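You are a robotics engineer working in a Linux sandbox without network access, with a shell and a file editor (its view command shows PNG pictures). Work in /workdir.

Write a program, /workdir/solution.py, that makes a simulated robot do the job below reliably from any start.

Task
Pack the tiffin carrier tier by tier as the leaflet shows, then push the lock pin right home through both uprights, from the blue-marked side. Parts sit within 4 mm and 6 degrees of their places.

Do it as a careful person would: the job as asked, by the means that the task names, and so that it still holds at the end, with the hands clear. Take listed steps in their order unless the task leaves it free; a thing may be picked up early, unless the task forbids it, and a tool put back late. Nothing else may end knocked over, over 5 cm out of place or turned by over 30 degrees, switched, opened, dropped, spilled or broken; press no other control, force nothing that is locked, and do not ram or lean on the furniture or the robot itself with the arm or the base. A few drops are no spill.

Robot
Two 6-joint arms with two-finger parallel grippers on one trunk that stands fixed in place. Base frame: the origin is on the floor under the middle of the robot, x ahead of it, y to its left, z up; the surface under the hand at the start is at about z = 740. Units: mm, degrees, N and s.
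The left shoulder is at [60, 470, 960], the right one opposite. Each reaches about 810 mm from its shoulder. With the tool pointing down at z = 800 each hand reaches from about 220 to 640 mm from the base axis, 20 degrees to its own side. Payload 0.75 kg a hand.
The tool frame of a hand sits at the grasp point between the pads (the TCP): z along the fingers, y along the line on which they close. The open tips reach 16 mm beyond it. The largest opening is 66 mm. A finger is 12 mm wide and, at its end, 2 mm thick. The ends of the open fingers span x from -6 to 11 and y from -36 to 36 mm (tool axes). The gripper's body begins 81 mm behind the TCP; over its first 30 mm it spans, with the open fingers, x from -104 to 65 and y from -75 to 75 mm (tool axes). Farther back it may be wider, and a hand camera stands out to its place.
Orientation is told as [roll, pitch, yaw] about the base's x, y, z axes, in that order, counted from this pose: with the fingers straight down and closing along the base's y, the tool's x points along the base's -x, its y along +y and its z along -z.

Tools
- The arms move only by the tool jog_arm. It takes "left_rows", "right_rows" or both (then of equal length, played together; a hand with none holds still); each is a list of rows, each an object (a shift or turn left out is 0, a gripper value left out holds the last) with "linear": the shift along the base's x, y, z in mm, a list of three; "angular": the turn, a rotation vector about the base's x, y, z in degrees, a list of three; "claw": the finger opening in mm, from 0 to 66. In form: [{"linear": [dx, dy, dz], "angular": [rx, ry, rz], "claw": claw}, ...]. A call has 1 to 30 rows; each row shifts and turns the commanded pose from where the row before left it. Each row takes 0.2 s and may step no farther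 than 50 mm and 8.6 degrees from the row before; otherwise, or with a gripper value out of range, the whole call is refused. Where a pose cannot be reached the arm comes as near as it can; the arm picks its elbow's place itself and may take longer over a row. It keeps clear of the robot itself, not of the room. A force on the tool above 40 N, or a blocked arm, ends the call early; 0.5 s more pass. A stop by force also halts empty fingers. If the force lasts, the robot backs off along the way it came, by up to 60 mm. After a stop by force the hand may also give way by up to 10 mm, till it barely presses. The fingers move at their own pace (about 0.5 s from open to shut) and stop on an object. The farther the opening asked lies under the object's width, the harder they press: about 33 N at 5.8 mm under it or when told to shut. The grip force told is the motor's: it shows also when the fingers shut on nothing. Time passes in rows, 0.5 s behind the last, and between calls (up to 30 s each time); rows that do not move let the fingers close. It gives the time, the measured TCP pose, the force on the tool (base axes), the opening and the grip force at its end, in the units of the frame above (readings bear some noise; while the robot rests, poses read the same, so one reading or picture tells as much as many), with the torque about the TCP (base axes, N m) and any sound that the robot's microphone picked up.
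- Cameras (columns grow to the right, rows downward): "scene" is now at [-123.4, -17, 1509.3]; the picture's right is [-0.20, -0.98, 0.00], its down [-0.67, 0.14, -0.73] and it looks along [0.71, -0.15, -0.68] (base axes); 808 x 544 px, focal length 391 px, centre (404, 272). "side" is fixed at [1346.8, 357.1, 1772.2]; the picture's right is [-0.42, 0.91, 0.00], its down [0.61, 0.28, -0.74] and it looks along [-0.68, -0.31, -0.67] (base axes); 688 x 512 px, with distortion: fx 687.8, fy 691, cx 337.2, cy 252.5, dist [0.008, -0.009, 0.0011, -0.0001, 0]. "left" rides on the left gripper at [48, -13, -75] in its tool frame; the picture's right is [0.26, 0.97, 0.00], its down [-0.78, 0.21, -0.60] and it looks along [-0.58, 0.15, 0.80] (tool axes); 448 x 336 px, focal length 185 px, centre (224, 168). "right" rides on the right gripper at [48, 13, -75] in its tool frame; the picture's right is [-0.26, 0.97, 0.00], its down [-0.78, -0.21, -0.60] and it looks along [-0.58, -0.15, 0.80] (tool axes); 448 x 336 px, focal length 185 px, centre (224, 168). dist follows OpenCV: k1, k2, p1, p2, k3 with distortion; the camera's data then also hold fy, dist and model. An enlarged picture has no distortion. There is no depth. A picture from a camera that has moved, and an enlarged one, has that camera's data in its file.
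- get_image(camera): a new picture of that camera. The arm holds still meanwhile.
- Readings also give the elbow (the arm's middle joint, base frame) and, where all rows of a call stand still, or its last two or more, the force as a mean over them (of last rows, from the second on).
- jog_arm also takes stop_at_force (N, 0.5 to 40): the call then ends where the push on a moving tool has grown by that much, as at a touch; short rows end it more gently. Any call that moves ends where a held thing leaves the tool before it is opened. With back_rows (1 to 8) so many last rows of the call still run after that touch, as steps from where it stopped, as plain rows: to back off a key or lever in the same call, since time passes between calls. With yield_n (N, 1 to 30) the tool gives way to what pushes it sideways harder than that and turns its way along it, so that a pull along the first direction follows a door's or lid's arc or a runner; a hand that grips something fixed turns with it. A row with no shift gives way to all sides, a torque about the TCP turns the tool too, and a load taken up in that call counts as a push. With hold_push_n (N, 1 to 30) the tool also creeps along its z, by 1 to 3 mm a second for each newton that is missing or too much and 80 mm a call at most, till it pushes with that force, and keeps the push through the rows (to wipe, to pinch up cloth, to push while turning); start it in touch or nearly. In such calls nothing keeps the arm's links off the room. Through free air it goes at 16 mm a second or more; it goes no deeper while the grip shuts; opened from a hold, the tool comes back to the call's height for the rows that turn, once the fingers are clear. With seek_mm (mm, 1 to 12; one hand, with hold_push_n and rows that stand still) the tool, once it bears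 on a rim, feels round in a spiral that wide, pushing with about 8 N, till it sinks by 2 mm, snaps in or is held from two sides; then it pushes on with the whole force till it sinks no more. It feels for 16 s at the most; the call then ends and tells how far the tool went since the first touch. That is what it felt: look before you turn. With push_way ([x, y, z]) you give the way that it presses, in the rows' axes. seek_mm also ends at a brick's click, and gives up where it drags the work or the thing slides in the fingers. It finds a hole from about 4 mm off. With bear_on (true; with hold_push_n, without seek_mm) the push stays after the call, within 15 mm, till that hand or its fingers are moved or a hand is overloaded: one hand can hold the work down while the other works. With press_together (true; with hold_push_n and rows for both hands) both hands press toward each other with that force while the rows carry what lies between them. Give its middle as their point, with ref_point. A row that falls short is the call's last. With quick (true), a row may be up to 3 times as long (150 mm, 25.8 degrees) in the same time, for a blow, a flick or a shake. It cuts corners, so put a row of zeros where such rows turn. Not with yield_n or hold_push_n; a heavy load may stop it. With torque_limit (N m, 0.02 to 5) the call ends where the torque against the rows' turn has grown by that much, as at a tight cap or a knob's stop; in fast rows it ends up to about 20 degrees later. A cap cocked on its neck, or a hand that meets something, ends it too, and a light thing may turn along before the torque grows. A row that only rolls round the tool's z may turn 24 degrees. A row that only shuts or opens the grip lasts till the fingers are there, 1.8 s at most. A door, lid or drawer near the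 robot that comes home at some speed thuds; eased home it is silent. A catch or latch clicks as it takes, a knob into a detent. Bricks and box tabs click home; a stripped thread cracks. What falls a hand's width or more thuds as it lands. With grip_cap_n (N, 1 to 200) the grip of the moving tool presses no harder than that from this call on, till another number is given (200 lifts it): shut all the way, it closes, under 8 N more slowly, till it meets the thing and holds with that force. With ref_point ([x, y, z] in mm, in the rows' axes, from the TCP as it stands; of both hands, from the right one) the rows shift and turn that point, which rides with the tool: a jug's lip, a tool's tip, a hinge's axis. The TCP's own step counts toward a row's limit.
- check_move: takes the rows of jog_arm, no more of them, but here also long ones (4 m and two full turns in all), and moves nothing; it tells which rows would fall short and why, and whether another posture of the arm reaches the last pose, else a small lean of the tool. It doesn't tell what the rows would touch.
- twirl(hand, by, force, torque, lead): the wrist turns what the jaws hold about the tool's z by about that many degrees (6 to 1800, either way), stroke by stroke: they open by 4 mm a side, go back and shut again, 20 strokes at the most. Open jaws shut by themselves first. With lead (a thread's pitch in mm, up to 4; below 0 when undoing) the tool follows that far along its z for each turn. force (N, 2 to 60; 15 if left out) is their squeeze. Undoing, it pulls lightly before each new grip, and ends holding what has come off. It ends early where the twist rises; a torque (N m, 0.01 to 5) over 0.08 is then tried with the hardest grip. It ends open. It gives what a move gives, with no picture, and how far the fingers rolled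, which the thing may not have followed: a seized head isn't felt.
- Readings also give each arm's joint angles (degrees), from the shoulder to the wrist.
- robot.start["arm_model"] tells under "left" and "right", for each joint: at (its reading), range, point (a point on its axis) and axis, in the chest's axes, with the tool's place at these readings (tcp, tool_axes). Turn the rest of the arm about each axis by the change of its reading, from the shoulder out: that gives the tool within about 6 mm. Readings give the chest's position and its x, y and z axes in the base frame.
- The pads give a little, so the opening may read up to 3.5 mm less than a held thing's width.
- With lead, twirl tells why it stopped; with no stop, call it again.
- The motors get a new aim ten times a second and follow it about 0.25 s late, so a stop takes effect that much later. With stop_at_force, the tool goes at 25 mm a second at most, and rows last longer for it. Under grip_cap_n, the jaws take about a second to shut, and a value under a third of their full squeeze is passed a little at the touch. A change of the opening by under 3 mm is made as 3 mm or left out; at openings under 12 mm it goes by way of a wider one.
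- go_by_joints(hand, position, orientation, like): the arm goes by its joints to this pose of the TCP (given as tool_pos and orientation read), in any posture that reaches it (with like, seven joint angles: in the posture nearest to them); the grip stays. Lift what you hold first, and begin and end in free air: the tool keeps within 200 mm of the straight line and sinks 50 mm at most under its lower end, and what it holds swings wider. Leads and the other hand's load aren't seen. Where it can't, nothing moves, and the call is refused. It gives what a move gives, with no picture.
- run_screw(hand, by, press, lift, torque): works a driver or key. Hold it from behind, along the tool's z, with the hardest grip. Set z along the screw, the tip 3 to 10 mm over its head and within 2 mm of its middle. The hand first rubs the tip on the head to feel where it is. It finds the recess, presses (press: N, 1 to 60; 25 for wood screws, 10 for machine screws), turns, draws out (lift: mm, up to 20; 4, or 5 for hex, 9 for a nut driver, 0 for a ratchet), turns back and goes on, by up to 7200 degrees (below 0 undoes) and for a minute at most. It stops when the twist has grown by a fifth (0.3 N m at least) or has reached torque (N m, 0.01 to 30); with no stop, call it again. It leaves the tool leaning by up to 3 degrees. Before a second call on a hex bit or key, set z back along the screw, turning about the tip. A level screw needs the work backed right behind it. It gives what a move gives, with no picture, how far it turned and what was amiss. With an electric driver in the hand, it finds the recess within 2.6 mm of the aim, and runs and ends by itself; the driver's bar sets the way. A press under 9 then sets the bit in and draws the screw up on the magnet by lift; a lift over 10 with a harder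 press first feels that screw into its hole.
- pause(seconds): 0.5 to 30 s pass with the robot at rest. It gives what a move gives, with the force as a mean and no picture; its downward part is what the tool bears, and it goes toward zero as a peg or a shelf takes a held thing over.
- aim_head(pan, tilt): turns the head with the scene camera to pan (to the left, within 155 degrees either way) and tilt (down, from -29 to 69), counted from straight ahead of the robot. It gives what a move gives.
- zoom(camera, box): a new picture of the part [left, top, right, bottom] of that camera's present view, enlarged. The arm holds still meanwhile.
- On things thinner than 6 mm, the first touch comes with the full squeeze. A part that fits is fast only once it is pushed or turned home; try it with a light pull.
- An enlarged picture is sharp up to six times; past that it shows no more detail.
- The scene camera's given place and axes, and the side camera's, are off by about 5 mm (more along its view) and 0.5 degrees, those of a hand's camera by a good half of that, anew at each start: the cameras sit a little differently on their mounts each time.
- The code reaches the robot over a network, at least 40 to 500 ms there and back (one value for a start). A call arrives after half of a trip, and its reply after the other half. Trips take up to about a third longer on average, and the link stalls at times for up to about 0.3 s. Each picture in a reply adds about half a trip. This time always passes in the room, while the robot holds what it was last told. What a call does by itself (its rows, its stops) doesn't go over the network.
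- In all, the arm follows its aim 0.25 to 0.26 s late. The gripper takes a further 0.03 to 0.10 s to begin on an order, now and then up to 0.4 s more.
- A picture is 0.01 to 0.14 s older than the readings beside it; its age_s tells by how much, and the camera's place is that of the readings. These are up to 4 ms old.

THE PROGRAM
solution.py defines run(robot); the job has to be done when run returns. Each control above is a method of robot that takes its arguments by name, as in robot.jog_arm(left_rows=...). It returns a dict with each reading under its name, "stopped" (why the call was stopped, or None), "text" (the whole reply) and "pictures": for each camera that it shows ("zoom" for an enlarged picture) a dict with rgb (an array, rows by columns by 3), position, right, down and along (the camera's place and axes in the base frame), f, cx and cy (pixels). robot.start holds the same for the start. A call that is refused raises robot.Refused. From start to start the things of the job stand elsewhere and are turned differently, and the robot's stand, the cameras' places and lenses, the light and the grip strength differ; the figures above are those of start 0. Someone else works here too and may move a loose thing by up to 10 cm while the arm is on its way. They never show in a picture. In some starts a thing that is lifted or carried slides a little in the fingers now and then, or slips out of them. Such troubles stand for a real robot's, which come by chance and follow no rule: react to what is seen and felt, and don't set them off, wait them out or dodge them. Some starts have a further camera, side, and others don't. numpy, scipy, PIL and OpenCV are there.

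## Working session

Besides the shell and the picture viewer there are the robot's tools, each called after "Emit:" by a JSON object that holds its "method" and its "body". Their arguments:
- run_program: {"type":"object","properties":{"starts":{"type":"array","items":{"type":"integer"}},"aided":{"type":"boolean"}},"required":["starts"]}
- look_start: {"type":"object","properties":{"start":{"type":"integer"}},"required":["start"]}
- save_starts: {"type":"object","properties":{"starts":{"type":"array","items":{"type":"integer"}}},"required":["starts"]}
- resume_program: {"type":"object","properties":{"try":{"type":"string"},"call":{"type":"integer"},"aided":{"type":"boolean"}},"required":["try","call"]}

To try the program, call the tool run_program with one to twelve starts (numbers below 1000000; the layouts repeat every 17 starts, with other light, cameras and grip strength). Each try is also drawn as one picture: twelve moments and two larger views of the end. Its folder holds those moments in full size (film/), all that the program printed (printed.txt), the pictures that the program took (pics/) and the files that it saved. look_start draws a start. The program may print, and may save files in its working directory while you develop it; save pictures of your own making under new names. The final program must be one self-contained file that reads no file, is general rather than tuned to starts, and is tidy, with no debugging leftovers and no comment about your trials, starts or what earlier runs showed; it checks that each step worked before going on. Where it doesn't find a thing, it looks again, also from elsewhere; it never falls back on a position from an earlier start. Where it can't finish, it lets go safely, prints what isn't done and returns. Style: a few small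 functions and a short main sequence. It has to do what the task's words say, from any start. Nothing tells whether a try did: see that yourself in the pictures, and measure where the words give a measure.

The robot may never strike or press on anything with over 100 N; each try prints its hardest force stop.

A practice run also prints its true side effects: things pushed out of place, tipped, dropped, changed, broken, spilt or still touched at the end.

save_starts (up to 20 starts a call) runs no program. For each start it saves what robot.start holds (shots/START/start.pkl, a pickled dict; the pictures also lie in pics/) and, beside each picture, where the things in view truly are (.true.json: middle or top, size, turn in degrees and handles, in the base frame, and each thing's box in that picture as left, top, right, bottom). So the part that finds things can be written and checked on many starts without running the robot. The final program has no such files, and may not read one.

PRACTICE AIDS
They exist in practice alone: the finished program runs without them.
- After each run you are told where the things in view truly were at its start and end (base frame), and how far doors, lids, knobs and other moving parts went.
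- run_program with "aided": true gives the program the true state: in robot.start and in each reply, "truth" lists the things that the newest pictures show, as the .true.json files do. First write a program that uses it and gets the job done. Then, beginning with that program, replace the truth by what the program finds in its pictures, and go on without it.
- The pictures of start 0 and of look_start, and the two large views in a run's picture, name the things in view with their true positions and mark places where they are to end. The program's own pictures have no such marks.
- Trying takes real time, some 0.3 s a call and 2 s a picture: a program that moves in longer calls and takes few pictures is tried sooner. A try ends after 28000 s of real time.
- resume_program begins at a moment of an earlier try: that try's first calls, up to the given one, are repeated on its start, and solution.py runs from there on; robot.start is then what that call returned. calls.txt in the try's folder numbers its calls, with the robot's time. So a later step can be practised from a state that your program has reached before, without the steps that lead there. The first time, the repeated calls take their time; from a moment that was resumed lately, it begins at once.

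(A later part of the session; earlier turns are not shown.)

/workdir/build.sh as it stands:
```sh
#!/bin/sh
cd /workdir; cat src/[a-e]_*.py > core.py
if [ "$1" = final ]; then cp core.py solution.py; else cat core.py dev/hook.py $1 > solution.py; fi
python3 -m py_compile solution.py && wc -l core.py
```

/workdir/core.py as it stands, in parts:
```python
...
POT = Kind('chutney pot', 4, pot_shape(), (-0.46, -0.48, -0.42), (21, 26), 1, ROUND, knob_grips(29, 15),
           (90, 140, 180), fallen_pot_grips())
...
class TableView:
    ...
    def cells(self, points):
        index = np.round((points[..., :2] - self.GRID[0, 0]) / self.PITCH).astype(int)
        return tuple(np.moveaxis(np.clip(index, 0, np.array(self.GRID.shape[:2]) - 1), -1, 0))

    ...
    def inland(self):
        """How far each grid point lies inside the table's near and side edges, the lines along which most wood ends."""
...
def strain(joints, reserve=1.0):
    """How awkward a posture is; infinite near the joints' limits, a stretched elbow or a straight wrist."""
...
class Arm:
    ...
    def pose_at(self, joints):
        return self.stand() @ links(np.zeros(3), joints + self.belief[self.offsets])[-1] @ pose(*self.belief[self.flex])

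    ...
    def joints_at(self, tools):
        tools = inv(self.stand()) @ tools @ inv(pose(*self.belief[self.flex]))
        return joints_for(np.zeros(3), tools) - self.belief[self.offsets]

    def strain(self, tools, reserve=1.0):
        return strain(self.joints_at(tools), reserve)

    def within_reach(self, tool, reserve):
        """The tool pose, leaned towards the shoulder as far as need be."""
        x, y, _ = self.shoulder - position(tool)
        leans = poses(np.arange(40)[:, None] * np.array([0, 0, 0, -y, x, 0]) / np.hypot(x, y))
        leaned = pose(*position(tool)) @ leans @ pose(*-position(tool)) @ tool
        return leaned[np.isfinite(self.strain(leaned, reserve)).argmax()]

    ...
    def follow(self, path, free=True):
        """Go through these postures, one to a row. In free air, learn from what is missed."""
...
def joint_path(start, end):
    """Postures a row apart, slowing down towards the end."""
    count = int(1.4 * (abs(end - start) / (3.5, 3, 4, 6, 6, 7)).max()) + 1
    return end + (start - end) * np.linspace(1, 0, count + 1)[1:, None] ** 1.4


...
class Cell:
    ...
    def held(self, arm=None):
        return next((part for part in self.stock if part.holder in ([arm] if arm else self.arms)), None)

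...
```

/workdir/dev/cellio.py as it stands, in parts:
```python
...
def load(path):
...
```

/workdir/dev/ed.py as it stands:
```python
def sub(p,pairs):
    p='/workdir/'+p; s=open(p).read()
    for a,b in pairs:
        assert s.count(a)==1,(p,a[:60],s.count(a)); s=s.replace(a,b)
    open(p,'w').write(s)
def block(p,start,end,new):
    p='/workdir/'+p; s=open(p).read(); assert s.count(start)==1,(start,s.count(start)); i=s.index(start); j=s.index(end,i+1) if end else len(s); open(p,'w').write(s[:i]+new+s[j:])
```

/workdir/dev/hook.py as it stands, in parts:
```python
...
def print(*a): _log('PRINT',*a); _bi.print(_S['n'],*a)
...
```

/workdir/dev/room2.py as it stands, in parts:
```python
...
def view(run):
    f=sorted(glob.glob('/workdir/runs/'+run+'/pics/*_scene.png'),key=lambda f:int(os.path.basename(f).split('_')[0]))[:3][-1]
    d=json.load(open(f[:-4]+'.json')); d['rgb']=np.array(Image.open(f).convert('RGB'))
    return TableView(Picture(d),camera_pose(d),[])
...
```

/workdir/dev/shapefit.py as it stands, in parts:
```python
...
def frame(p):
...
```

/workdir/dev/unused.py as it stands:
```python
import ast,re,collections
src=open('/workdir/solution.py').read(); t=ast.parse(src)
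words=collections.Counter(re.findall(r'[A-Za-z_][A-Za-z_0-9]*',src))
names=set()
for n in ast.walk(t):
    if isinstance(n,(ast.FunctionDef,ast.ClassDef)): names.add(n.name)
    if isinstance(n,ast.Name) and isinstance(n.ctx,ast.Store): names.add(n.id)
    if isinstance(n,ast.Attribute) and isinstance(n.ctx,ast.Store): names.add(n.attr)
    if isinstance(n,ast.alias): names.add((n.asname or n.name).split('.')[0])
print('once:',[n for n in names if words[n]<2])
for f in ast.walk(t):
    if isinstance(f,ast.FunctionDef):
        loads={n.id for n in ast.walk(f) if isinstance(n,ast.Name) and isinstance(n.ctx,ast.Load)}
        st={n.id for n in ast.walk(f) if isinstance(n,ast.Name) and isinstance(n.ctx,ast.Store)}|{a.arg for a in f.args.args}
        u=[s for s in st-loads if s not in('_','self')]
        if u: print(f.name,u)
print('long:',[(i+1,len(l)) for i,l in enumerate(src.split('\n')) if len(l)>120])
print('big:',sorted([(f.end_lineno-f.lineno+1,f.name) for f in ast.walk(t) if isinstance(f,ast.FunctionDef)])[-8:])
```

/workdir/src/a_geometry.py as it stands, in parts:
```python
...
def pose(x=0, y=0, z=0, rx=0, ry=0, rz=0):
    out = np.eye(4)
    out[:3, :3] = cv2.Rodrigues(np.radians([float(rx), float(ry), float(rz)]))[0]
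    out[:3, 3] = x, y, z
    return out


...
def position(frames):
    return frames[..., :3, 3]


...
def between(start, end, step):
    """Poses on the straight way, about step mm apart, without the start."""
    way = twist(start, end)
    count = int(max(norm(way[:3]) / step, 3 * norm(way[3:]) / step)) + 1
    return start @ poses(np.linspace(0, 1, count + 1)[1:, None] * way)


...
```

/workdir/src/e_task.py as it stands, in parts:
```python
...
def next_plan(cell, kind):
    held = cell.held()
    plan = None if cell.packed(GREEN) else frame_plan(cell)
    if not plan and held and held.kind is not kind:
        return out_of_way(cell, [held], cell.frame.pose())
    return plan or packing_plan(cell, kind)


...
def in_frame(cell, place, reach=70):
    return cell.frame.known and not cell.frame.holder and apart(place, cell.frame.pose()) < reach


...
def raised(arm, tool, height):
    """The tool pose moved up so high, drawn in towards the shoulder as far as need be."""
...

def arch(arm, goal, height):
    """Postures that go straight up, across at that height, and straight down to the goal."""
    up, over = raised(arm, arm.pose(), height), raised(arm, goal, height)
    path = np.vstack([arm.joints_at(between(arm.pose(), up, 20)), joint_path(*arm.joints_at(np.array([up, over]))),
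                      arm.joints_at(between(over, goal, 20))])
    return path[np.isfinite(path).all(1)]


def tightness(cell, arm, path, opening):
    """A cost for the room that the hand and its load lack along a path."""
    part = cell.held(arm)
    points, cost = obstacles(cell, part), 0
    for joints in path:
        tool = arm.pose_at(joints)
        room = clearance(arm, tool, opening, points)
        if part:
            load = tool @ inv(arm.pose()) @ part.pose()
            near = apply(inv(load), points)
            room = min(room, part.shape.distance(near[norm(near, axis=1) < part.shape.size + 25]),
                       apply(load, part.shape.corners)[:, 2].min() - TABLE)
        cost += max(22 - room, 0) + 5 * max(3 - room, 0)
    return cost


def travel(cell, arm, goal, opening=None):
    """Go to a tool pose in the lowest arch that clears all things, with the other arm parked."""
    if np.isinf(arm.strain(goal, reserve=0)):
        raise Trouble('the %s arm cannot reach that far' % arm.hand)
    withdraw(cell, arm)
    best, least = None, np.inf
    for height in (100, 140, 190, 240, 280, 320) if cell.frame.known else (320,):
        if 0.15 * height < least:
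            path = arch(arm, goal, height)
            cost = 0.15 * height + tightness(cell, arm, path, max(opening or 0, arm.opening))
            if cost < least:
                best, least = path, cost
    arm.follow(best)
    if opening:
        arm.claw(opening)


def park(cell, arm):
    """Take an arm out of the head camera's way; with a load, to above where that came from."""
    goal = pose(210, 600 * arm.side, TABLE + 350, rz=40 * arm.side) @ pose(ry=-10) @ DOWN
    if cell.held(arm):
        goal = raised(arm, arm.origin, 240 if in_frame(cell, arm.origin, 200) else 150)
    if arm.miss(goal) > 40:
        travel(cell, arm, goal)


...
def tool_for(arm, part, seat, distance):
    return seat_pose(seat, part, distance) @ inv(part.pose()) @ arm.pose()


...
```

```bash
cd /workdir && sed -n '/^def between/,/^$/p' src/a_geometry.py && python3 - <<'EOF'
import sys; sys.path.insert(0,'dev')
from ed import *
block('src/e_task.py','def arch(arm, goal, height):','def tightness(','''def off_edge(cell, arm, tool):
    """The tool pose, moved up a little and towards the table's middle if a small load hangs near the edge there."""
    part = cell.held(arm)
    if not part or not part.kind.falls or in_frame(cell, tool, 110):
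        return tool
    lack = min(90 - cell.view.inland[cell.view.cells(position(tool))], 90)
    inward = (500, 0) - position(tool)[:2]
    moved = pose(*1.3 * lack * inward / (norm(inward) + 1), 35) @ tool
    return moved if lack > 15 and np.isfinite(arm.strain(moved, reserve=0.3)) else tool


def arch(arm, start, goal, height):
    """Postures that go to the start, straight up, across at that height, and straight down to the goal."""
    up, over = raised(arm, start, height), raised(arm, goal, height)
    path = np.vstack([arm.joints_at(between(arm.pose(), start, 15))[:-1], arm.joints_at(between(start, up, 20)),
                      joint_path(*arm.joints_at(np.array([up, over]))), arm.joints_at(between(over, goal, 20))])
    return path[np.isfinite(path).all(1)]


''')
block('src/e_task.py','    best, least = None, np.inf\n    for height in (100','    arm.follow(best)','''    here, best, least = arm.pose(), None, np.inf
    heights = (100, 140, 190, 240, 280, 320) if cell.frame.known else (320,)
    inside = off_edge(cell, arm, here)
    for (start, risk), height in product([(here, 0)] if inside is here else [(inside, 0), (here, 25)], heights):
        if risk + 0.15 * height < least:
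            path = arch(arm, start, goal, height)
            cost = risk + 0.15 * height + tightness(cell, arm, path, max(opening or 0, arm.opening))
            if cost < least:
                best, least = path, cost
''')
sub('src/e_task.py',[('''        goal = raised(arm, arm.origin, 240 if in_frame(cell, arm.origin, 200) else 150)
''','''        spot = off_edge(cell, arm, arm.origin)
        goal = raised(arm, spot, 240 if in_frame(cell, spot, 200) else 150)
''')])
EOF
./build.sh; cat dev/cellio.py; ls runs/054_start234/*.pkl
```

```text
def between(start, end, step):
    """Poses on the straight way, about step mm apart, without the start."""
    way = twist(start, end)
    count = int(max(norm(way[:3]) / step, 3 * norm(way[3:]) / step)) + 1
    return start @ poses(np.linspace(0, 1, count + 1)[1:, None] * way)

1910 core.py
import sys,pickle,json,glob; sys.path.insert(0,'/workdir')
from core import *
import core
np.set_printoptions(precision=1,suppress=True,linewidth=200)
class R:
    def get_image(s,camera): return s.start
def load(path):
    st=pickle.load(open(path,'rb'))
    r=R(); r.start=pickle.load(open('/workdir/shots/0/start.pkl','rb'))
    c=object.__new__(Cell); c.robot=r; c.belief=Belief(); c.arms=[Arm(h,r,c.belief) for h in('left','right')]
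    for a,(j,o,b) in zip(c.arms,st['arms']):
        a.joints,a.opening=j,o
        for k,v in zip(a.keys(),b): c.belief[k][:]=v
    c.stock=[Part(k,c.belief) for k in KINDS for _ in range(k.count)]; c.frame=c.stock[0]; c.fences=st['fences']; c.stale=False
    for p,(k,T,h,m) in zip(c.stock,st['stock']):
        p.moves=m
        if k: p.set(T,1,None if h is None else c.arms[h=='right'] if isinstance(h,str) else c.stock[h])
    rgb,f,cen,cam,out=st['view']
    c.view=TableView(Picture(dict(rgb=rgb,f=f,cx=cen[0],cy=cen[1])),cam,[])
    c.view.outlines={c.stock[i]:np.unpackbits(o)[:rgb.shape[0]*rgb.shape[1]].reshape(rgb.shape[:2]) for i,o in out.items()}
    return c
runs/054_start234/cell0028.pkl
runs/054_start234/cell0068.pkl
runs/054_start234/cell0108.pkl
runs/054_start234/cell0156.pkl
runs/054_start234/cell0435.pkl
runs/054_start234/cell0447.pkl
runs/054_start234/cell0463.pkl
runs/054_start234/cell0521.pkl
runs/054_start234/cell0579.pkl
runs/054_start234/cell0614.pkl
runs/054_start234/cell0626.pkl
runs/054_start234/cell0683.pkl
runs/054_start234/rec.pkl
runs/054_start234/servo.pkl
```

```bash
cd /workdir && python3 - <<'EOF'
import sys; sys.path.insert(0,'/workdir/dev')
from cellio import *
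c=load('runs/054_start234/cell0447.pkl'); arm=c.arms[1]; part=c.held(); part.held_width=15; arm.origin=pose(z=-25)@arm.pose()
plan=next_plan(c,POT)
t0=core.tightness
def t(*a):
    r=t0(*a); print('tight %.0f'%r,end='; '); return r
core.tightness=t
def follow(path,free=True): print(); print(np.array([position(arm.pose_at(j)) for j in path]).round().astype(int).tolist())
arm.follow=follow
travel(c,arm,arm.within_reach(tool_for(arm,part,plan.seat,plan.seat.pauses[0]),.7))
park(c,arm)
EOF
```

```text
tight 626; tight 533; tight 183; tight 0; 
[[246, -243, 808], [255, -235, 813], [264, -227, 818], [272, -218, 823], [281, -210, 828], [290, -202, 833], [298, -193, 855], [298, -193, 873], [298, -193, 891], [298, -193, 909], [298, -193, 927], [298, -193, 944], [298, -193, 962], [298, -193, 980], [301, -178, 982], [303, -163, 984], [304, -149, 985], [305, -135, 986], [305, -122, 986], [304, -110, 987], [303, -98, 986], [302, -87, 986], [300, -77, 986], [298, -68, 985], [296, -60, 984], [294, -52, 983], [291, -45, 982], [289, -40, 981], [287, -35, 981], [286, -32, 980], [286, -32, 969]]
tight 0; 
[[246, -243, 808], [255, -235, 813], [264, -227, 818], [272, -218, 823], [281, -210, 828], [290, -202, 833], [298, -193, 840], [301, -190, 870], [303, -189, 899], [302, -189, 926], [301, -190, 949], [300, -192, 968], [298, -193, 980], [298, -193, 980]]
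```

```bash
cd /workdir && ./build.sh final && python3 dev/unused.py; awk 'length>120' solution.py | wc -l; cp solution.py bak/solution_055.py; cp -r src bak/src_055
```

```text
1910 core.py
once: ['__getitem__', 'run']
long: []
big: [(20, 'find'), (20, 'packing_plan'), (20, 'step'), (20, 'tier_shape'), (21, 'frame_plan'), (21, 'line_up'), (21, 'pick'), (22, 'sweep')]
0
```

Emit:
{"method": "run_program", "body": {"starts": [300,301,302,303,304,305,306,307,308,309,310,319], "aided": false}}

```text
start 300: the program ran to its end; ended at 1119 s after 592 calls; force stops 0; side effects: none; picture: runs/055_start300/film.png
truly, at the start (base frame, mm): tiffin frame middle [435.0, 51.0, 829.0], turned 164.0 degrees; green tier middle [351.0, 246.0, 773.0], turned 42.0 degrees; rice box middle [534.0, -201.0, 766.0], turned -90.0 degrees; rice box middle [534.0, -339.0, 766.0], turned -90.0 degrees; yellow tier middle [360.0, 392.0, 773.0], turned -48.0 degrees; chutney pot middle [578.0, -57.0, 757.0], turned -75.0 degrees; chutney pot middle [377.0, -234.0, 766.0], turned -90.0 degrees; chutney pot middle [377.0, -306.0, 766.0], turned -90.0 degrees; chutney pot middle [686.0, -359.0, 757.0], turned -97.0 degrees; red tier middle [506.0, 383.0, 773.0], turned 42.0 degrees; curry box middle [454.0, -201.0, 766.0], turned -90.0 degrees; curry box middle [372.0, -468.0, 757.0], turned 173.0 degrees; tiffin lid middle [497.0, 237.0, 762.0], turned -93.0 degrees; lock pin middle [313.0, -272.0, 761.0], turned 93.0 degrees; pot board middle [425.0, -270.0, 750.0], turned -90.0 degrees; tier board middle [429.0, 315.0, 744.0], turned -93.0 degrees
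truly, at the end (base frame, mm): tiffin frame middle [334.0, -7.0, 829.0], turned -119.0 degrees; green tier middle [335.0, -7.0, 768.0], turned -119.0 degrees; rice box middle [309.0, 7.0, 767.0], turned 62.0 degrees; rice box middle [359.0, -20.0, 767.0], turned -119.0 degrees; yellow tier middle [334.0, -7.0, 811.0], turned -119.0 degrees; chutney pot middle [301.0, -16.0, 810.0], turned 76.0 degrees; chutney pot middle [366.0, 2.0, 810.0], turned -91.0 degrees; chutney pot middle [325.0, 27.0, 810.0], turned -45.0 degrees; chutney pot middle [343.0, -40.0, 810.0], turned 174.0 degrees; red tier middle [334.0, -7.0, 854.0], turned -119.0 degrees; curry box middle [308.0, 7.0, 853.0], turned 61.0 degrees; curry box middle [359.0, -21.0, 853.0], turned -119.0 degrees; tiffin lid middle [334.0, -8.0, 886.0], turned -123.0 degrees; lock pin middle [331.0, -12.0, 903.0], turned -150.0 degrees
The carrier is packed and locked.

start 301: the program ran to its end; ended at 1472 s after 772 calls; force stops 0; side effects: none; picture: runs/055_start301/film.png
truly, at the start (base frame, mm): tiffin frame middle [552.0, 115.0, 829.0], turned 178.0 degrees; green tier middle [388.0, 299.0, 773.0], turned -100.0 degrees; rice box middle [417.0, -23.0, 765.0], turned 93.0 degrees; rice box middle [637.0, -304.0, 763.0], turned -22.0 degrees; yellow tier middle [397.0, 548.0, 773.0], turned -86.0 degrees; chutney pot middle [419.0, 120.0, 757.0], turned -89.0 degrees; chutney pot middle [427.0, -134.0, 766.0], turned -90.0 degrees; chutney pot middle [427.0, -206.0, 766.0], turned -90.0 degrees; chutney pot middle [453.0, -389.0, 757.0], turned 29.0 degrees; red tier middle [589.0, 478.0, 773.0], turned 41.0 degrees; curry box middle [504.0, -101.0, 766.0], turned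 -90.0 degrees; curry box middle [504.0, -239.0, 766.0], turned -90.0 degrees; tiffin lid middle [578.0, 332.0, 762.0], turned -94.0 degrees; lock pin middle [363.0, -172.0, 761.0], turned 95.0 degrees; pot board middle [475.0, -170.0, 750.0], turned -90.0 degrees; tier board middle [511.0, 411.0, 744.0], turned -94.0 degrees
truly, at the end (base frame, mm): tiffin frame middle [350.0, 48.0, 829.0], turned -104.0 degrees; green tier middle [351.0, 49.0, 768.0], turned -104.0 degrees; rice box middle [322.0, 56.0, 767.0], turned 76.0 degrees; rice box middle [379.0, 41.0, 767.0], turned -104.0 degrees; yellow tier middle [351.0, 48.0, 811.0], turned 76.0 degrees; chutney pot middle [369.0, 20.0, 810.0], turned -29.0 degrees; chutney pot middle [334.0, 77.0, 810.0], turned 0.0 degrees; chutney pot middle [380.0, 66.0, 810.0], turned -120.0 degrees; chutney pot middle [323.0, 30.0, 810.0], turned 179.0 degrees; red tier middle [351.0, 49.0, 854.0], turned -104.0 degrees; curry box middle [323.0, 56.0, 853.0], turned 76.0 degrees; curry box middle [381.0, 41.0, 853.0], turned -104.0 degrees; tiffin lid middle [350.0, 48.0, 886.0], turned -153.0 degrees; lock pin middle [349.0, 42.0, 903.0], turned -133.0 degrees
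The carrier is packed and locked.

start 302: the program ran to its end; ended at 1354 s after 696 calls; force stops 0; side effects: none; picture: runs/055_start302/film.png
truly, at the start (base frame, mm): tiffin frame middle [461.0, 28.0, 829.0], turned -63.0 degrees; green tier middle [352.0, 237.0, 773.0], turned 45.0 degrees; rice box middle [566.0, -240.0, 766.0], turned -160.0 degrees; rice box middle [589.0, -360.0, 764.0], turned 175.0 degrees; yellow tier middle [352.0, 383.0, 773.0], turned -45.0 degrees; chutney pot middle [245.0, -249.0, 757.0], turned -11.0 degrees; chutney pot middle [377.0, -234.0, 766.0], turned -90.0 degrees; chutney pot middle [394.0, -312.0, 766.0], turned -180.0 degrees; chutney pot middle [332.0, -140.0, 766.0], turned -22.0 degrees; red tier middle [498.0, 383.0, 773.0], turned 45.0 degrees; curry box middle [454.0, -201.0, 766.0], turned -90.0 degrees; curry box middle [454.0, -339.0, 766.0], turned -90.0 degrees; tiffin lid middle [498.0, 237.0, 762.0], turned -90.0 degrees; lock pin middle [313.0, -272.0, 761.0], turned 92.0 degrees; pot board middle [425.0, -270.0, 750.0], turned -90.0 degrees; tier board middle [425.0, 310.0, 744.0], turned -90.0 degrees
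truly, at the end (base frame, mm): tiffin frame middle [329.0, -28.0, 829.0], turned -99.0 degrees; green tier middle [329.0, -28.0, 768.0], turned -100.0 degrees; rice box middle [358.0, -33.0, 767.0], turned -100.0 degrees; rice box middle [301.0, -23.0, 767.0], turned 80.0 degrees; yellow tier middle [329.0, -28.0, 811.0], turned -100.0 degrees; chutney pot middle [347.0, -55.0, 810.0], turned -170.0 degrees; chutney pot middle [356.0, -8.0, 810.0], turned -70.0 degrees; chutney pot middle [309.0, 0.0, 810.0], turned -100.0 degrees; chutney pot middle [301.0, -48.0, 810.0], turned 27.0 degrees; red tier middle [330.0, -28.0, 854.0], turned -100.0 degrees; curry box middle [300.0, -23.0, 853.0], turned 81.0 degrees; curry box middle [357.0, -33.0, 853.0], turned -99.0 degrees; tiffin lid middle [329.0, -28.0, 886.0], turned -129.0 degrees; lock pin middle [329.0, -34.0, 903.0], turned -132.0 degrees
Looking again: the green tier is not where it was expected
Looking again: the right arm was stopped: stopped in row 5 (right hand): the held thing left the tool; the commanded pose is now the measured one
The carrier is packed and locked.

start 303: the program ran to its end; ended at 1299 s after 732 calls; force stops 0; side effects: none; picture: runs/055_start303/film.png
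truly, at the start (base frame, mm): tiffin frame middle [540.0, 52.0, 829.0], turned 91.0 degrees; green tier middle [399.0, 305.0, 773.0], turned 39.0 degrees; rice box middle [596.0, -146.0, 766.0], turned -90.0 degrees; rice box middle [597.0, -284.0, 766.0], turned -89.0 degrees; yellow tier middle [415.0, 450.0, 773.0], turned -51.0 degrees; chutney pot middle [328.0, 121.0, 757.0], turned -121.0 degrees; chutney pot middle [439.0, -180.0, 766.0], turned -89.0 degrees; chutney pot middle [439.0, -252.0, 766.0], turned -89.0 degrees; chutney pot middle [685.0, -284.0, 757.0], turned -174.0 degrees; red tier middle [560.0, 435.0, 773.0], turned 39.0 degrees; curry box middle [516.0, -147.0, 766.0], turned -89.0 degrees; curry box middle [392.0, -425.0, 757.0], turned -146.0 degrees; tiffin lid middle [544.0, 289.0, 762.0], turned -96.0 degrees; lock pin middle [375.0, -219.0, 761.0], turned 93.0 degrees; tier board middle [479.0, 370.0, 744.0], turned -96.0 degrees; pot board middle [487.0, -216.0, 750.0], turned -89.0 degrees
truly, at the end (base frame, mm): tiffin frame middle [358.0, -8.0, 829.0], turned -105.0 degrees; green tier middle [359.0, -8.0, 768.0], turned -105.0 degrees; rice box middle [386.0, -15.0, 767.0], turned -105.0 degrees; rice box middle [329.0, 0.0, 767.0], turned 76.0 degrees; yellow tier middle [358.0, -8.0, 811.0], turned -104.0 degrees; chutney pot middle [329.0, -26.0, 810.0], turned -165.0 degrees; chutney pot middle [388.0, 9.0, 810.0], turned -89.0 degrees; chutney pot middle [340.0, 22.0, 810.0], turned -14.0 degrees; chutney pot middle [375.0, -38.0, 810.0], turned 111.0 degrees; red tier middle [358.0, -9.0, 854.0], turned -105.0 degrees; curry box middle [387.0, -15.0, 853.0], turned -105.0 degrees; curry box middle [329.0, 0.0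, 853.0], turned 75.0 degrees; tiffin lid middle [358.0, -9.0, 886.0], turned -126.0 degrees; lock pin middle [356.0, -14.0, 903.0], turned -132.0 degrees
Looking again: the left arm was stopped: stopped in row 4 (left hand): the held thing left the tool; the commanded pose is now the measured one
The carrier is packed and locked.

start 304: the program ran to its end; ended at 1454 s after 685 calls; force stops 0; side effects: none; picture: runs/055_start304/film.png
truly, at the start (base frame, mm): tiffin frame middle [440.0, 72.0, 829.0], turned 88.0 degrees; green tier middle [333.0, 275.0, 773.0], turned 48.0 degrees; rice box middle [562.0, -82.0, 766.0], turned -173.0 degrees; rice box middle [554.0, -368.0, 765.0], turned 79.0 degrees; yellow tier middle [264.0, 469.0, 773.0], turned -83.0 degrees; chutney pot middle [358.0, -401.0, 757.0], turned 15.0 degrees; chutney pot middle [377.0, -184.0, 766.0], turned -90.0 degrees; chutney pot middle [377.0, -256.0, 766.0], turned -90.0 degrees; chutney pot middle [274.0, -350.0, 763.0], turned 86.0 degrees; red tier middle [470.0, 429.0, 773.0], turned 48.0 degrees; curry box middle [454.0, -151.0, 766.0], turned -90.0 degrees; curry box middle [454.0, -289.0, 766.0], turned -90.0 degrees; tiffin lid middle [479.0, 283.0, 762.0], turned -87.0 degrees; lock pin middle [313.0, -222.0, 761.0], turned 93.0 degrees; pot board middle [425.0, -220.0, 750.0], turned -90.0 degrees; tier board middle [402.0, 352.0, 744.0], turned -87.0 degrees
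truly, at the end (base frame, mm): tiffin frame middle [307.0, 2.0, 829.0], turned -105.0 degrees; green tier middle [306.0, 2.0, 768.0], turned -105.0 degrees; rice box middle [336.0, -6.0, 767.0], turned -105.0 degrees; rice box middle [279.0, 10.0, 767.0], turned 74.0 degrees; yellow tier middle [306.0, 3.0, 811.0], turned 75.0 degrees; chutney pot middle [323.0, -27.0, 810.0], turned -119.0 degrees; chutney pot middle [335.0, 19.0, 810.0], turned -88.0 degrees; chutney pot middle [289.0, 32.0, 810.0], turned -30.0 degrees; chutney pot middle [277.0, -15.0, 810.0], turned 148.0 degrees; red tier middle [307.0, 2.0, 854.0], turned -105.0 degrees; curry box middle [336.0, -7.0, 853.0], turned -105.0 degrees; curry box middle [278.0, 9.0, 853.0], turned 75.0 degrees; tiffin lid middle [308.0, 2.0, 886.0], turned -87.0 degrees; lock pin middle [306.0, -4.0, 903.0], turned 164.0 degrees
Looking again: the chutney pot is not seated
Looking again: the curry box is not under the hand
The carrier is packed and locked.

start 305: the program ran to its end; ended at 1184 s after 654 calls; force stops 0; side effects: none; picture: runs/055_start305/film.png
truly, at the start (base frame, mm): tiffin frame middle [475.0, -98.0, 829.0], turned 83.0 degrees; green tier middle [373.0, 143.0, 773.0], turned 41.0 degrees; rice box middle [559.0, -283.0, 766.0], turned -47.0 degrees; rice box middle [494.0, -418.0, 766.0], turned -161.0 degrees; yellow tier middle [382.0, 289.0, 773.0], turned -49.0 degrees; chutney pot middle [350.0, -21.0, 757.0], turned 34.0 degrees; chutney pot middle [366.0, -315.0, 766.0], turned -155.0 degrees; chutney pot middle [389.0, -413.0, 766.0], turned 12.0 degrees; chutney pot middle [720.0, -376.0, 757.0], turned 79.0 degrees; red tier middle [528.0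, 279.0, 773.0], turned 41.0 degrees; curry box middle [454.0, -301.0, 766.0], turned -90.0 degrees; curry box middle [609.0, -576.0, 757.0], turned -156.0 degrees; tiffin lid middle [519.0, 133.0, 762.0], turned -94.0 degrees; lock pin middle [313.0, -372.0, 761.0], turned 90.0 degrees; pot board middle [425.0, -370.0, 750.0], turned -90.0 degrees; tier board middle [450.0, 211.0, 744.0], turned -94.0 degrees
truly, at the end (base frame, mm): tiffin frame middle [309.0, -66.0, 829.0], turned -91.0 degrees; green tier middle [308.0, -65.0, 768.0], turned -90.0 degrees; rice box middle [338.0, -66.0, 767.0], turned -90.0 degrees; rice box middle [279.0, -67.0, 767.0], turned 90.0 degrees; yellow tier middle [309.0, -66.0, 811.0], turned -91.0 degrees; chutney pot middle [333.0, -42.0, 810.0], turned 32.0 degrees; chutney pot middle [333.0, -89.0, 810.0], turned 129.0 degrees; chutney pot middle [285.0, -41.0, 810.0], turned 132.0 degrees; chutney pot middle [285.0, -90.0, 810.0], turned -57.0 degrees; red tier middle [310.0, -65.0, 854.0], turned -90.0 degrees; curry box middle [339.0, -65.0, 853.0], turned -90.0 degrees; curry box middle [279.0, -66.0, 853.0], turned 90.0 degrees; tiffin lid middle [309.0, -66.0, 886.0], turned -109.0 degrees; lock pin middle [310.0, -72.0, 903.0], turned -153.0 degrees
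The carrier is packed and locked.

start 306: the program ran to its end; ended at 1182 s after 631 calls; force stops 0; side effects: none; picture: runs/055_start306/film.png
truly, at the start (base frame, mm): tiffin frame middle [528.0, -103.0, 829.0], turned -121.0 degrees; green tier middle [397.0, 119.0, 773.0], turned 47.0 degrees; rice box middle [398.0, -572.0, 757.0], turned -169.0 degrees; rice box middle [584.0, -439.0, 766.0], turned -90.0 degrees; yellow tier middle [392.0, 264.0, 773.0], turned -43.0 degrees; chutney pot middle [352.0, -58.0, 757.0], turned 2.0 degrees; chutney pot middle [429.0, -345.0, 766.0], turned 84.0 degrees; chutney pot middle [427.0, -406.0, 766.0], turned -90.0 degrees; chutney pot middle [354.0, -163.0, 757.0], turned -118.0 degrees; red tier middle [538.0, 269.0, 773.0], turned 47.0 degrees; curry box middle [548.0, -328.0, 766.0], turned 169.0 degrees; curry box middle [504.0, -439.0, 766.0], turned -90.0 degrees; tiffin lid middle [609.0, 77.0, 762.0], turned -172.0 degrees; lock pin middle [363.0, -372.0, 761.0], turned 93.0 degrees; pot board middle [475.0, -370.0, 750.0], turned -90.0 degrees; tier board middle [468.0, 194.0, 744.0], turned -88.0 degrees
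truly, at the end (base frame, mm): tiffin frame middle [353.0, -44.0, 829.0], turned -90.0 degrees; green tier middle [353.0, -44.0, 768.0], turned -90.0 degrees; rice box middle [382.0, -46.0, 767.0], turned -90.0 degrees; rice box middle [325.0, -42.0, 767.0], turned 89.0 degrees; yellow tier middle [353.0, -43.0, 811.0], turned -90.0 degrees; chutney pot middle [329.0, -20.0, 810.0], turned 107.0 degrees; chutney pot middle [378.0, -18.0, 810.0], turned 129.0 degrees; chutney pot middle [377.0, -68.0, 810.0], turned -150.0 degrees; chutney pot middle [328.0, -68.0, 810.0], turned 91.0 degrees; red tier middle [353.0, -44.0, 854.0], turned -90.0 degrees; curry box middle [323.0, -45.0, 853.0], turned 90.0 degrees; curry box middle [382.0, -44.0, 853.0], turned -90.0 degrees; tiffin lid middle [353.0, -45.0, 886.0], turned -172.0 degrees; lock pin middle [354.0, -50.0, 903.0], turned -124.0 degrees
The carrier is packed and locked.

start 307: the program ran to its end; ended at 1412 s after 743 calls; force stops 0; side effects: none; picture: runs/055_start307/film.png
truly, at the start (base frame, mm): tiffin frame middle [535.0, 14.0, 829.0], turned -37.0 degrees; green tier middle [461.0, 228.0, 773.0], turned 48.0 degrees; rice box middle [667.0, -165.0, 766.0], turned 72.0 degrees; rice box middle [675.0, -396.0, 764.0], turned -34.0 degrees; yellow tier middle [455.0, 373.0, 773.0], turned -42.0 degrees; chutney pot middle [526.0, -484.0, 757.0], turned -173.0 degrees; chutney pot middle [477.0, -234.0, 766.0], turned -90.0 degrees; chutney pot middle [477.0, -306.0, 766.0], turned -90.0 degrees; chutney pot middle [677.0, -289.0, 763.0], turned 92.0 degrees; red tier middle [600.0, 380.0, 773.0], turned 48.0 degrees; curry box middle [554.0, -201.0, 766.0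], turned -90.0 degrees; curry box middle [554.0, -339.0, 766.0], turned -90.0 degrees; tiffin lid middle [607.0, 234.0, 762.0], turned -87.0 degrees; lock pin middle [413.0, -272.0, 761.0], turned 91.0 degrees; pot board middle [525.0, -270.0, 750.0], turned -90.0 degrees; tier board middle [531.0, 304.0, 744.0], turned -87.0 degrees
truly, at the end (base frame, mm): tiffin frame middle [404.0, -39.0, 829.0], turned -90.0 degrees; green tier middle [405.0, -39.0, 768.0], turned -90.0 degrees; rice box middle [435.0, -38.0, 767.0], turned -89.0 degrees; rice box middle [377.0, -39.0, 767.0], turned 90.0 degrees; yellow tier middle [405.0, -39.0, 811.0], turned -89.0 degrees; chutney pot middle [430.0, -15.0, 810.0], turned -109.0 degrees; chutney pot middle [380.0, -15.0, 810.0], turned 1.0 degrees; chutney pot middle [429.0, -62.0, 810.0], turned -178.0 degrees; chutney pot middle [382.0, -63.0, 810.0], turned 57.0 degrees; red tier middle [405.0, -39.0, 854.0], turned -90.0 degrees; curry box middle [434.0, -40.0, 853.0], turned -90.0 degrees; curry box middle [377.0, -39.0, 853.0], turned 90.0 degrees; tiffin lid middle [405.0, -39.0, 886.0], turned -117.0 degrees; lock pin middle [406.0, -44.0, 903.0], turned -179.0 degrees
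Looking again: the right arm was stopped: stopped in row 5 (right hand): the held thing left the tool; the commanded pose is now the measured one
The carrier is packed and locked.

start 308: the program ran to its end; ended at 1274 s after 686 calls; force stops 0; side effects: none; picture: runs/055_start308/film.png
truly, at the start (base frame, mm): tiffin frame middle [487.0, -76.0, 829.0], turned -170.0 degrees; green tier middle [419.0, 157.0, 773.0], turned 161.0 degrees; rice box middle [580.0, -254.0, 766.0], turned -87.0 degrees; rice box middle [651.0, -510.0, 757.0], turned 26.0 degrees; yellow tier middle [397.0, 417.0, 770.0], turned 0.0 degrees; chutney pot middle [349.0, -90.0, 757.0], turned -45.0 degrees; chutney pot middle [425.0, -297.0, 766.0], turned -87.0 degrees; chutney pot middle [429.0, -368.0, 766.0], turned -87.0 degrees; chutney pot middle [623.0, -147.0, 757.0], turned 97.0 degrees; red tier middle [624.0, 279.0, 772.0], turned 173.0 degrees; curry box middle [500.0, -259.0, 766.0], turned -87.0 degrees; curry box middle [395.0, -506.0, 761.0], turned -155.0 degrees; tiffin lid middle [590.0, 140.0, 762.0], turned -90.0 degrees; lock pin middle [363.0, -338.0, 761.0], turned 95.0 degrees; pot board middle [475.0, -330.0, 750.0], turned -87.0 degrees; tier board middle [471.0, 234.0, 744.0], turned -97.0 degrees
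truly, at the end (base frame, mm): tiffin frame middle [357.0, -30.0, 829.0], turned -120.0 degrees; green tier middle [357.0, -31.0, 768.0], turned -120.0 degrees; rice box middle [332.0, -15.0, 767.0], turned 60.0 degrees; rice box middle [382.0, -45.0, 767.0], turned -120.0 degrees; yellow tier middle [357.0, -31.0, 811.0], turned -120.0 degrees; chutney pot middle [365.0, -64.0, 810.0], turned 179.0 degrees; chutney pot middle [389.0, -21.0, 810.0], turned -74.0 degrees; chutney pot middle [349.0, 2.0, 810.0], turned 4.0 degrees; chutney pot middle [324.0, -39.0, 810.0], turned -98.0 degrees; red tier middle [357.0, -31.0, 854.0], turned 60.0 degrees; curry box middle [332.0, -16.0, 853.0], turned 60.0 degrees; curry box middle [383.0, -44.0, 853.0], turned -120.0 degrees; tiffin lid middle [358.0, -31.0, 886.0], turned -120.0 degrees; lock pin middle [353.0, -35.0, 903.0], turned -154.0 degrees
The carrier is packed and locked.

start 309: the program ran to its end; ended at 1593 s after 885 calls; force stops 0; side effects: none; picture: runs/055_start309/film.png
truly, at the start (base frame, mm): tiffin frame middle [490.0, -77.0, 829.0], turned 11.0 degrees; green tier middle [452.0, 177.0, 773.0], turned 47.0 degrees; rice box middle [634.0, -54.0, 757.0], turned 85.0 degrees; rice box middle [655.0, -413.0, 762.0], turned -174.0 degrees; yellow tier middle [446.0, 323.0, 773.0], turned -43.0 degrees; chutney pot middle [631.0, -324.0, 762.0], turned -22.0 degrees; chutney pot middle [427.0, -284.0, 766.0], turned -90.0 degrees; chutney pot middle [440.0, -344.0, 766.0], turned -2.0 degrees; chutney pot middle [665.0, -219.0, 757.0], turned 62.0 degrees; red tier middle [592.0, 329.0, 773.0], turned 47.0 degrees; curry box middle [504.0, -251.0, 766.0],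 turned -90.0 degrees; curry box middle [464.0, -516.0, 757.0], turned -28.0 degrees; tiffin lid middle [598.0, 182.0, 762.0], turned -88.0 degrees; lock pin middle [363.0, -322.0, 761.0], turned 91.0 degrees; tier board middle [522.0, 253.0, 744.0], turned -88.0 degrees; pot board middle [475.0, -320.0, 750.0], turned -90.0 degrees
truly, at the end (base frame, mm): tiffin frame middle [360.0, -55.0, 829.0], turned -90.0 degrees; green tier middle [360.0, -55.0, 768.0], turned 90.0 degrees; rice box middle [390.0, -55.0, 767.0], turned -90.0 degrees; rice box middle [331.0, -55.0, 767.0], turned 90.0 degrees; yellow tier middle [361.0, -55.0, 811.0], turned -90.0 degrees; chutney pot middle [385.0, -78.0, 810.0], turned -155.0 degrees; chutney pot middle [337.0, -31.0, 810.0], turned -15.0 degrees; chutney pot middle [385.0, -31.0, 810.0], turned 27.0 degrees; chutney pot middle [337.0, -78.0, 810.0], turned -42.0 degrees; red tier middle [362.0, -55.0, 854.0], turned -90.0 degrees; curry box middle [391.0, -54.0, 853.0], turned -89.0 degrees; curry box middle [331.0, -55.0, 853.0], turned 90.0 degrees; tiffin lid middle [361.0, -55.0, 886.0], turned -117.0 degrees; lock pin middle [361.0, -60.0, 903.0], turned -146.0 degrees
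Looking again: the rice box is not under the hand
Looking again: the right arm was stopped: stopped in row 6 (right hand): the held thing left the tool; the commanded pose is now the measured one
Looking again: the chutney pot is not under the hand
The carrier is packed and locked.

start 310: the program ran to its end; ended at 1524 s after 795 calls; force stops 0; side effects: none; picture: runs/055_start310/film.png
truly, at the start (base frame, mm): tiffin frame middle [405.0, 74.0, 829.0], turned -103.0 degrees; green tier middle [304.0, 262.0, 772.0], turned -85.0 degrees; rice box middle [581.0, 95.0, 757.0], turned 94.0 degrees; rice box middle [531.0, -347.0, 761.0], turned -123.0 degrees; yellow tier middle [352.0, 483.0, 773.0], turned -45.0 degrees; chutney pot middle [283.0, 15.0, 757.0], turned -102.0 degrees; chutney pot middle [367.0, -111.0, 766.0], turned -137.0 degrees; chutney pot middle [399.0, -209.0, 766.0], turned 36.0 degrees; chutney pot middle [666.0, -265.0, 757.0], turned 12.0 degrees; red tier middle [498.0, 483.0, 773.0], turned 45.0 degrees; curry box middle [454.0, -101.0, 766.0], turned -90.0 degrees; curry box middle [370.0, -391.0, 757.0], turned -166.0 degrees; tiffin lid middle [498.0, 337.0, 762.0], turned -90.0 degrees; lock pin middle [313.0, -172.0, 761.0], turned 92.0 degrees; tier board middle [425.0, 410.0, 744.0], turned -90.0 degrees; pot board middle [425.0, -170.0, 750.0], turned -90.0 degrees
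truly, at the end (base frame, mm): tiffin frame middle [302.0, 44.0, 829.0], turned -105.0 degrees; green tier middle [302.0, 43.0, 768.0], turned -105.0 degrees; rice box middle [330.0, 37.0, 767.0], turned -105.0 degrees; rice box middle [272.0, 51.0, 767.0], turned 75.0 degrees; yellow tier middle [301.0, 43.0, 811.0], turned -104.0 degrees; chutney pot middle [318.0, 13.0, 810.0], turned -117.0 degrees; chutney pot middle [331.0, 61.0, 810.0], turned -135.0 degrees; chutney pot middle [284.0, 73.0, 810.0], turned 112.0 degrees; chutney pot middle [272.0, 26.0, 810.0], turned 117.0 degrees; red tier middle [301.0, 43.0, 854.0], turned -104.0 degrees; curry box middle [331.0, 36.0, 853.0], turned -104.0 degrees; curry box middle [272.0, 51.0, 853.0], turned 76.0 degrees; tiffin lid middle [301.0, 43.0, 886.0], turned -119.0 degrees; lock pin middle [301.0, 39.0, 903.0], turned -139.0 degrees
Looking again: the rice box is not under the hand
Looking again: the chutney pot is not seated
The carrier is packed and locked.

start 319: the program ran to its end; ended at 1458 s after 632 calls; force stops 0; side effects: none; picture: runs/055_start319/film.png
truly, at the start (base frame, mm): tiffin frame middle [461.0, 28.0, 829.0], turned -63.0 degrees; green tier middle [352.0, 237.0, 773.0], turned 45.0 degrees; rice box middle [566.0, -240.0, 766.0], turned -160.0 degrees; rice box middle [589.0, -359.0, 764.0], turned 176.0 degrees; yellow tier middle [352.0, 383.0, 773.0], turned -45.0 degrees; chutney pot middle [245.0, -249.0, 757.0], turned -11.0 degrees; chutney pot middle [377.0, -234.0, 766.0], turned -90.0 degrees; chutney pot middle [394.0, -312.0, 766.0], turned -180.0 degrees; chutney pot middle [332.0, -140.0, 766.0], turned -22.0 degrees; red tier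 middle [498.0, 383.0, 773.0], turned 45.0 degrees; curry box middle [454.0, -201.0, 766.0], turned -90.0 degrees; curry box middle [454.0, -339.0, 766.0], turned -90.0 degrees; tiffin lid middle [498.0, 237.0, 762.0], turned -90.0 degrees; lock pin middle [313.0, -272.0, 761.0], turned 92.0 degrees; pot board middle [425.0, -270.0, 750.0], turned -90.0 degrees; tier board middle [425.0, 310.0, 744.0], turned -90.0 degrees
truly, at the end (base frame, mm): tiffin frame middle [324.0, -18.0, 829.0], turned -105.0 degrees; green tier middle [325.0, -18.0, 768.0], turned -105.0 degrees; rice box middle [352.0, -25.0, 767.0], turned -105.0 degrees; rice box middle [297.0, -9.0, 767.0], turned 75.0 degrees; yellow tier middle [325.0, -17.0, 811.0], turned -105.0 degrees; chutney pot middle [295.0, -34.0, 810.0], turned -86.0 degrees; chutney pot middle [307.0, 13.0, 810.0], turned -16.0 degrees; chutney pot middle [356.0, -1.0, 810.0], turned -166.0 degrees; chutney pot middle [341.0, -47.0, 810.0], turned -157.0 degrees; red tier middle [326.0, -18.0, 854.0], turned -105.0 degrees; curry box middle [297.0, -9.0, 853.0], turned 76.0 degrees; curry box middle [353.0, -25.0, 853.0], turned -105.0 degrees; tiffin lid middle [326.0, -17.0, 886.0], turned -135.0 degrees; lock pin middle [324.0, -23.0, 903.0], turned -132.0 degrees
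The carrier is packed and locked.
```

```bash
cd /workdir && cmp solution.py bak/solution_055.py && echo same && cat dev/check.py | head -60 && wc -l solution.py
```

```text
same
import sys,numpy as np
# rows: start; then x y z yaw for frame, green, rice x2, yellow, pot x4, red, curry x2, lid, pin
N='frame green rice rice yellow pot pot pot pot red curry curry lid pin'.split()
Z=dict(green=768,rice=767,yellow=811,pot=810,red=854,curry=853,lid=886,pin=903)
for l in sys.stdin:
    if not l.strip(): continue
    s,r=l.split(':'); v=np.array([[float(x) for x in p.split()] for p in r.split(';')]); f=v[0]; a=np.radians(f[3]); R=np.array([[np.cos(a),np.sin(a)],[-np.sin(a),np.cos(a)]])
    worst=(0,''); wa=(0,'')
    for n,p in zip(N[1:],v[1:]):
        q=R@(p[:2]-f[:2]); d=(p[3]-f[3]+90)%180-90
        t={'rice':(0,29.2*np.sign(q[1])),'curry':(0,29.2*np.sign(q[1])),'pot':24*np.sign(q),'pin':(5.5,0)}.get(n,(0,0))
        e=np.linalg.norm(np.r_[q-t,p[2]-Z[n]]); worst=max(worst,(e,n))
        if n not in('pot','lid','pin'): wa=max(wa,(abs(d),n))
        if n=='pin': pin=q
    print(s,'worst %.1f mm (%s), %.0f deg (%s); pin along %.1f'%(*worst,*wa,pin[0]))
1910 solution.py
```

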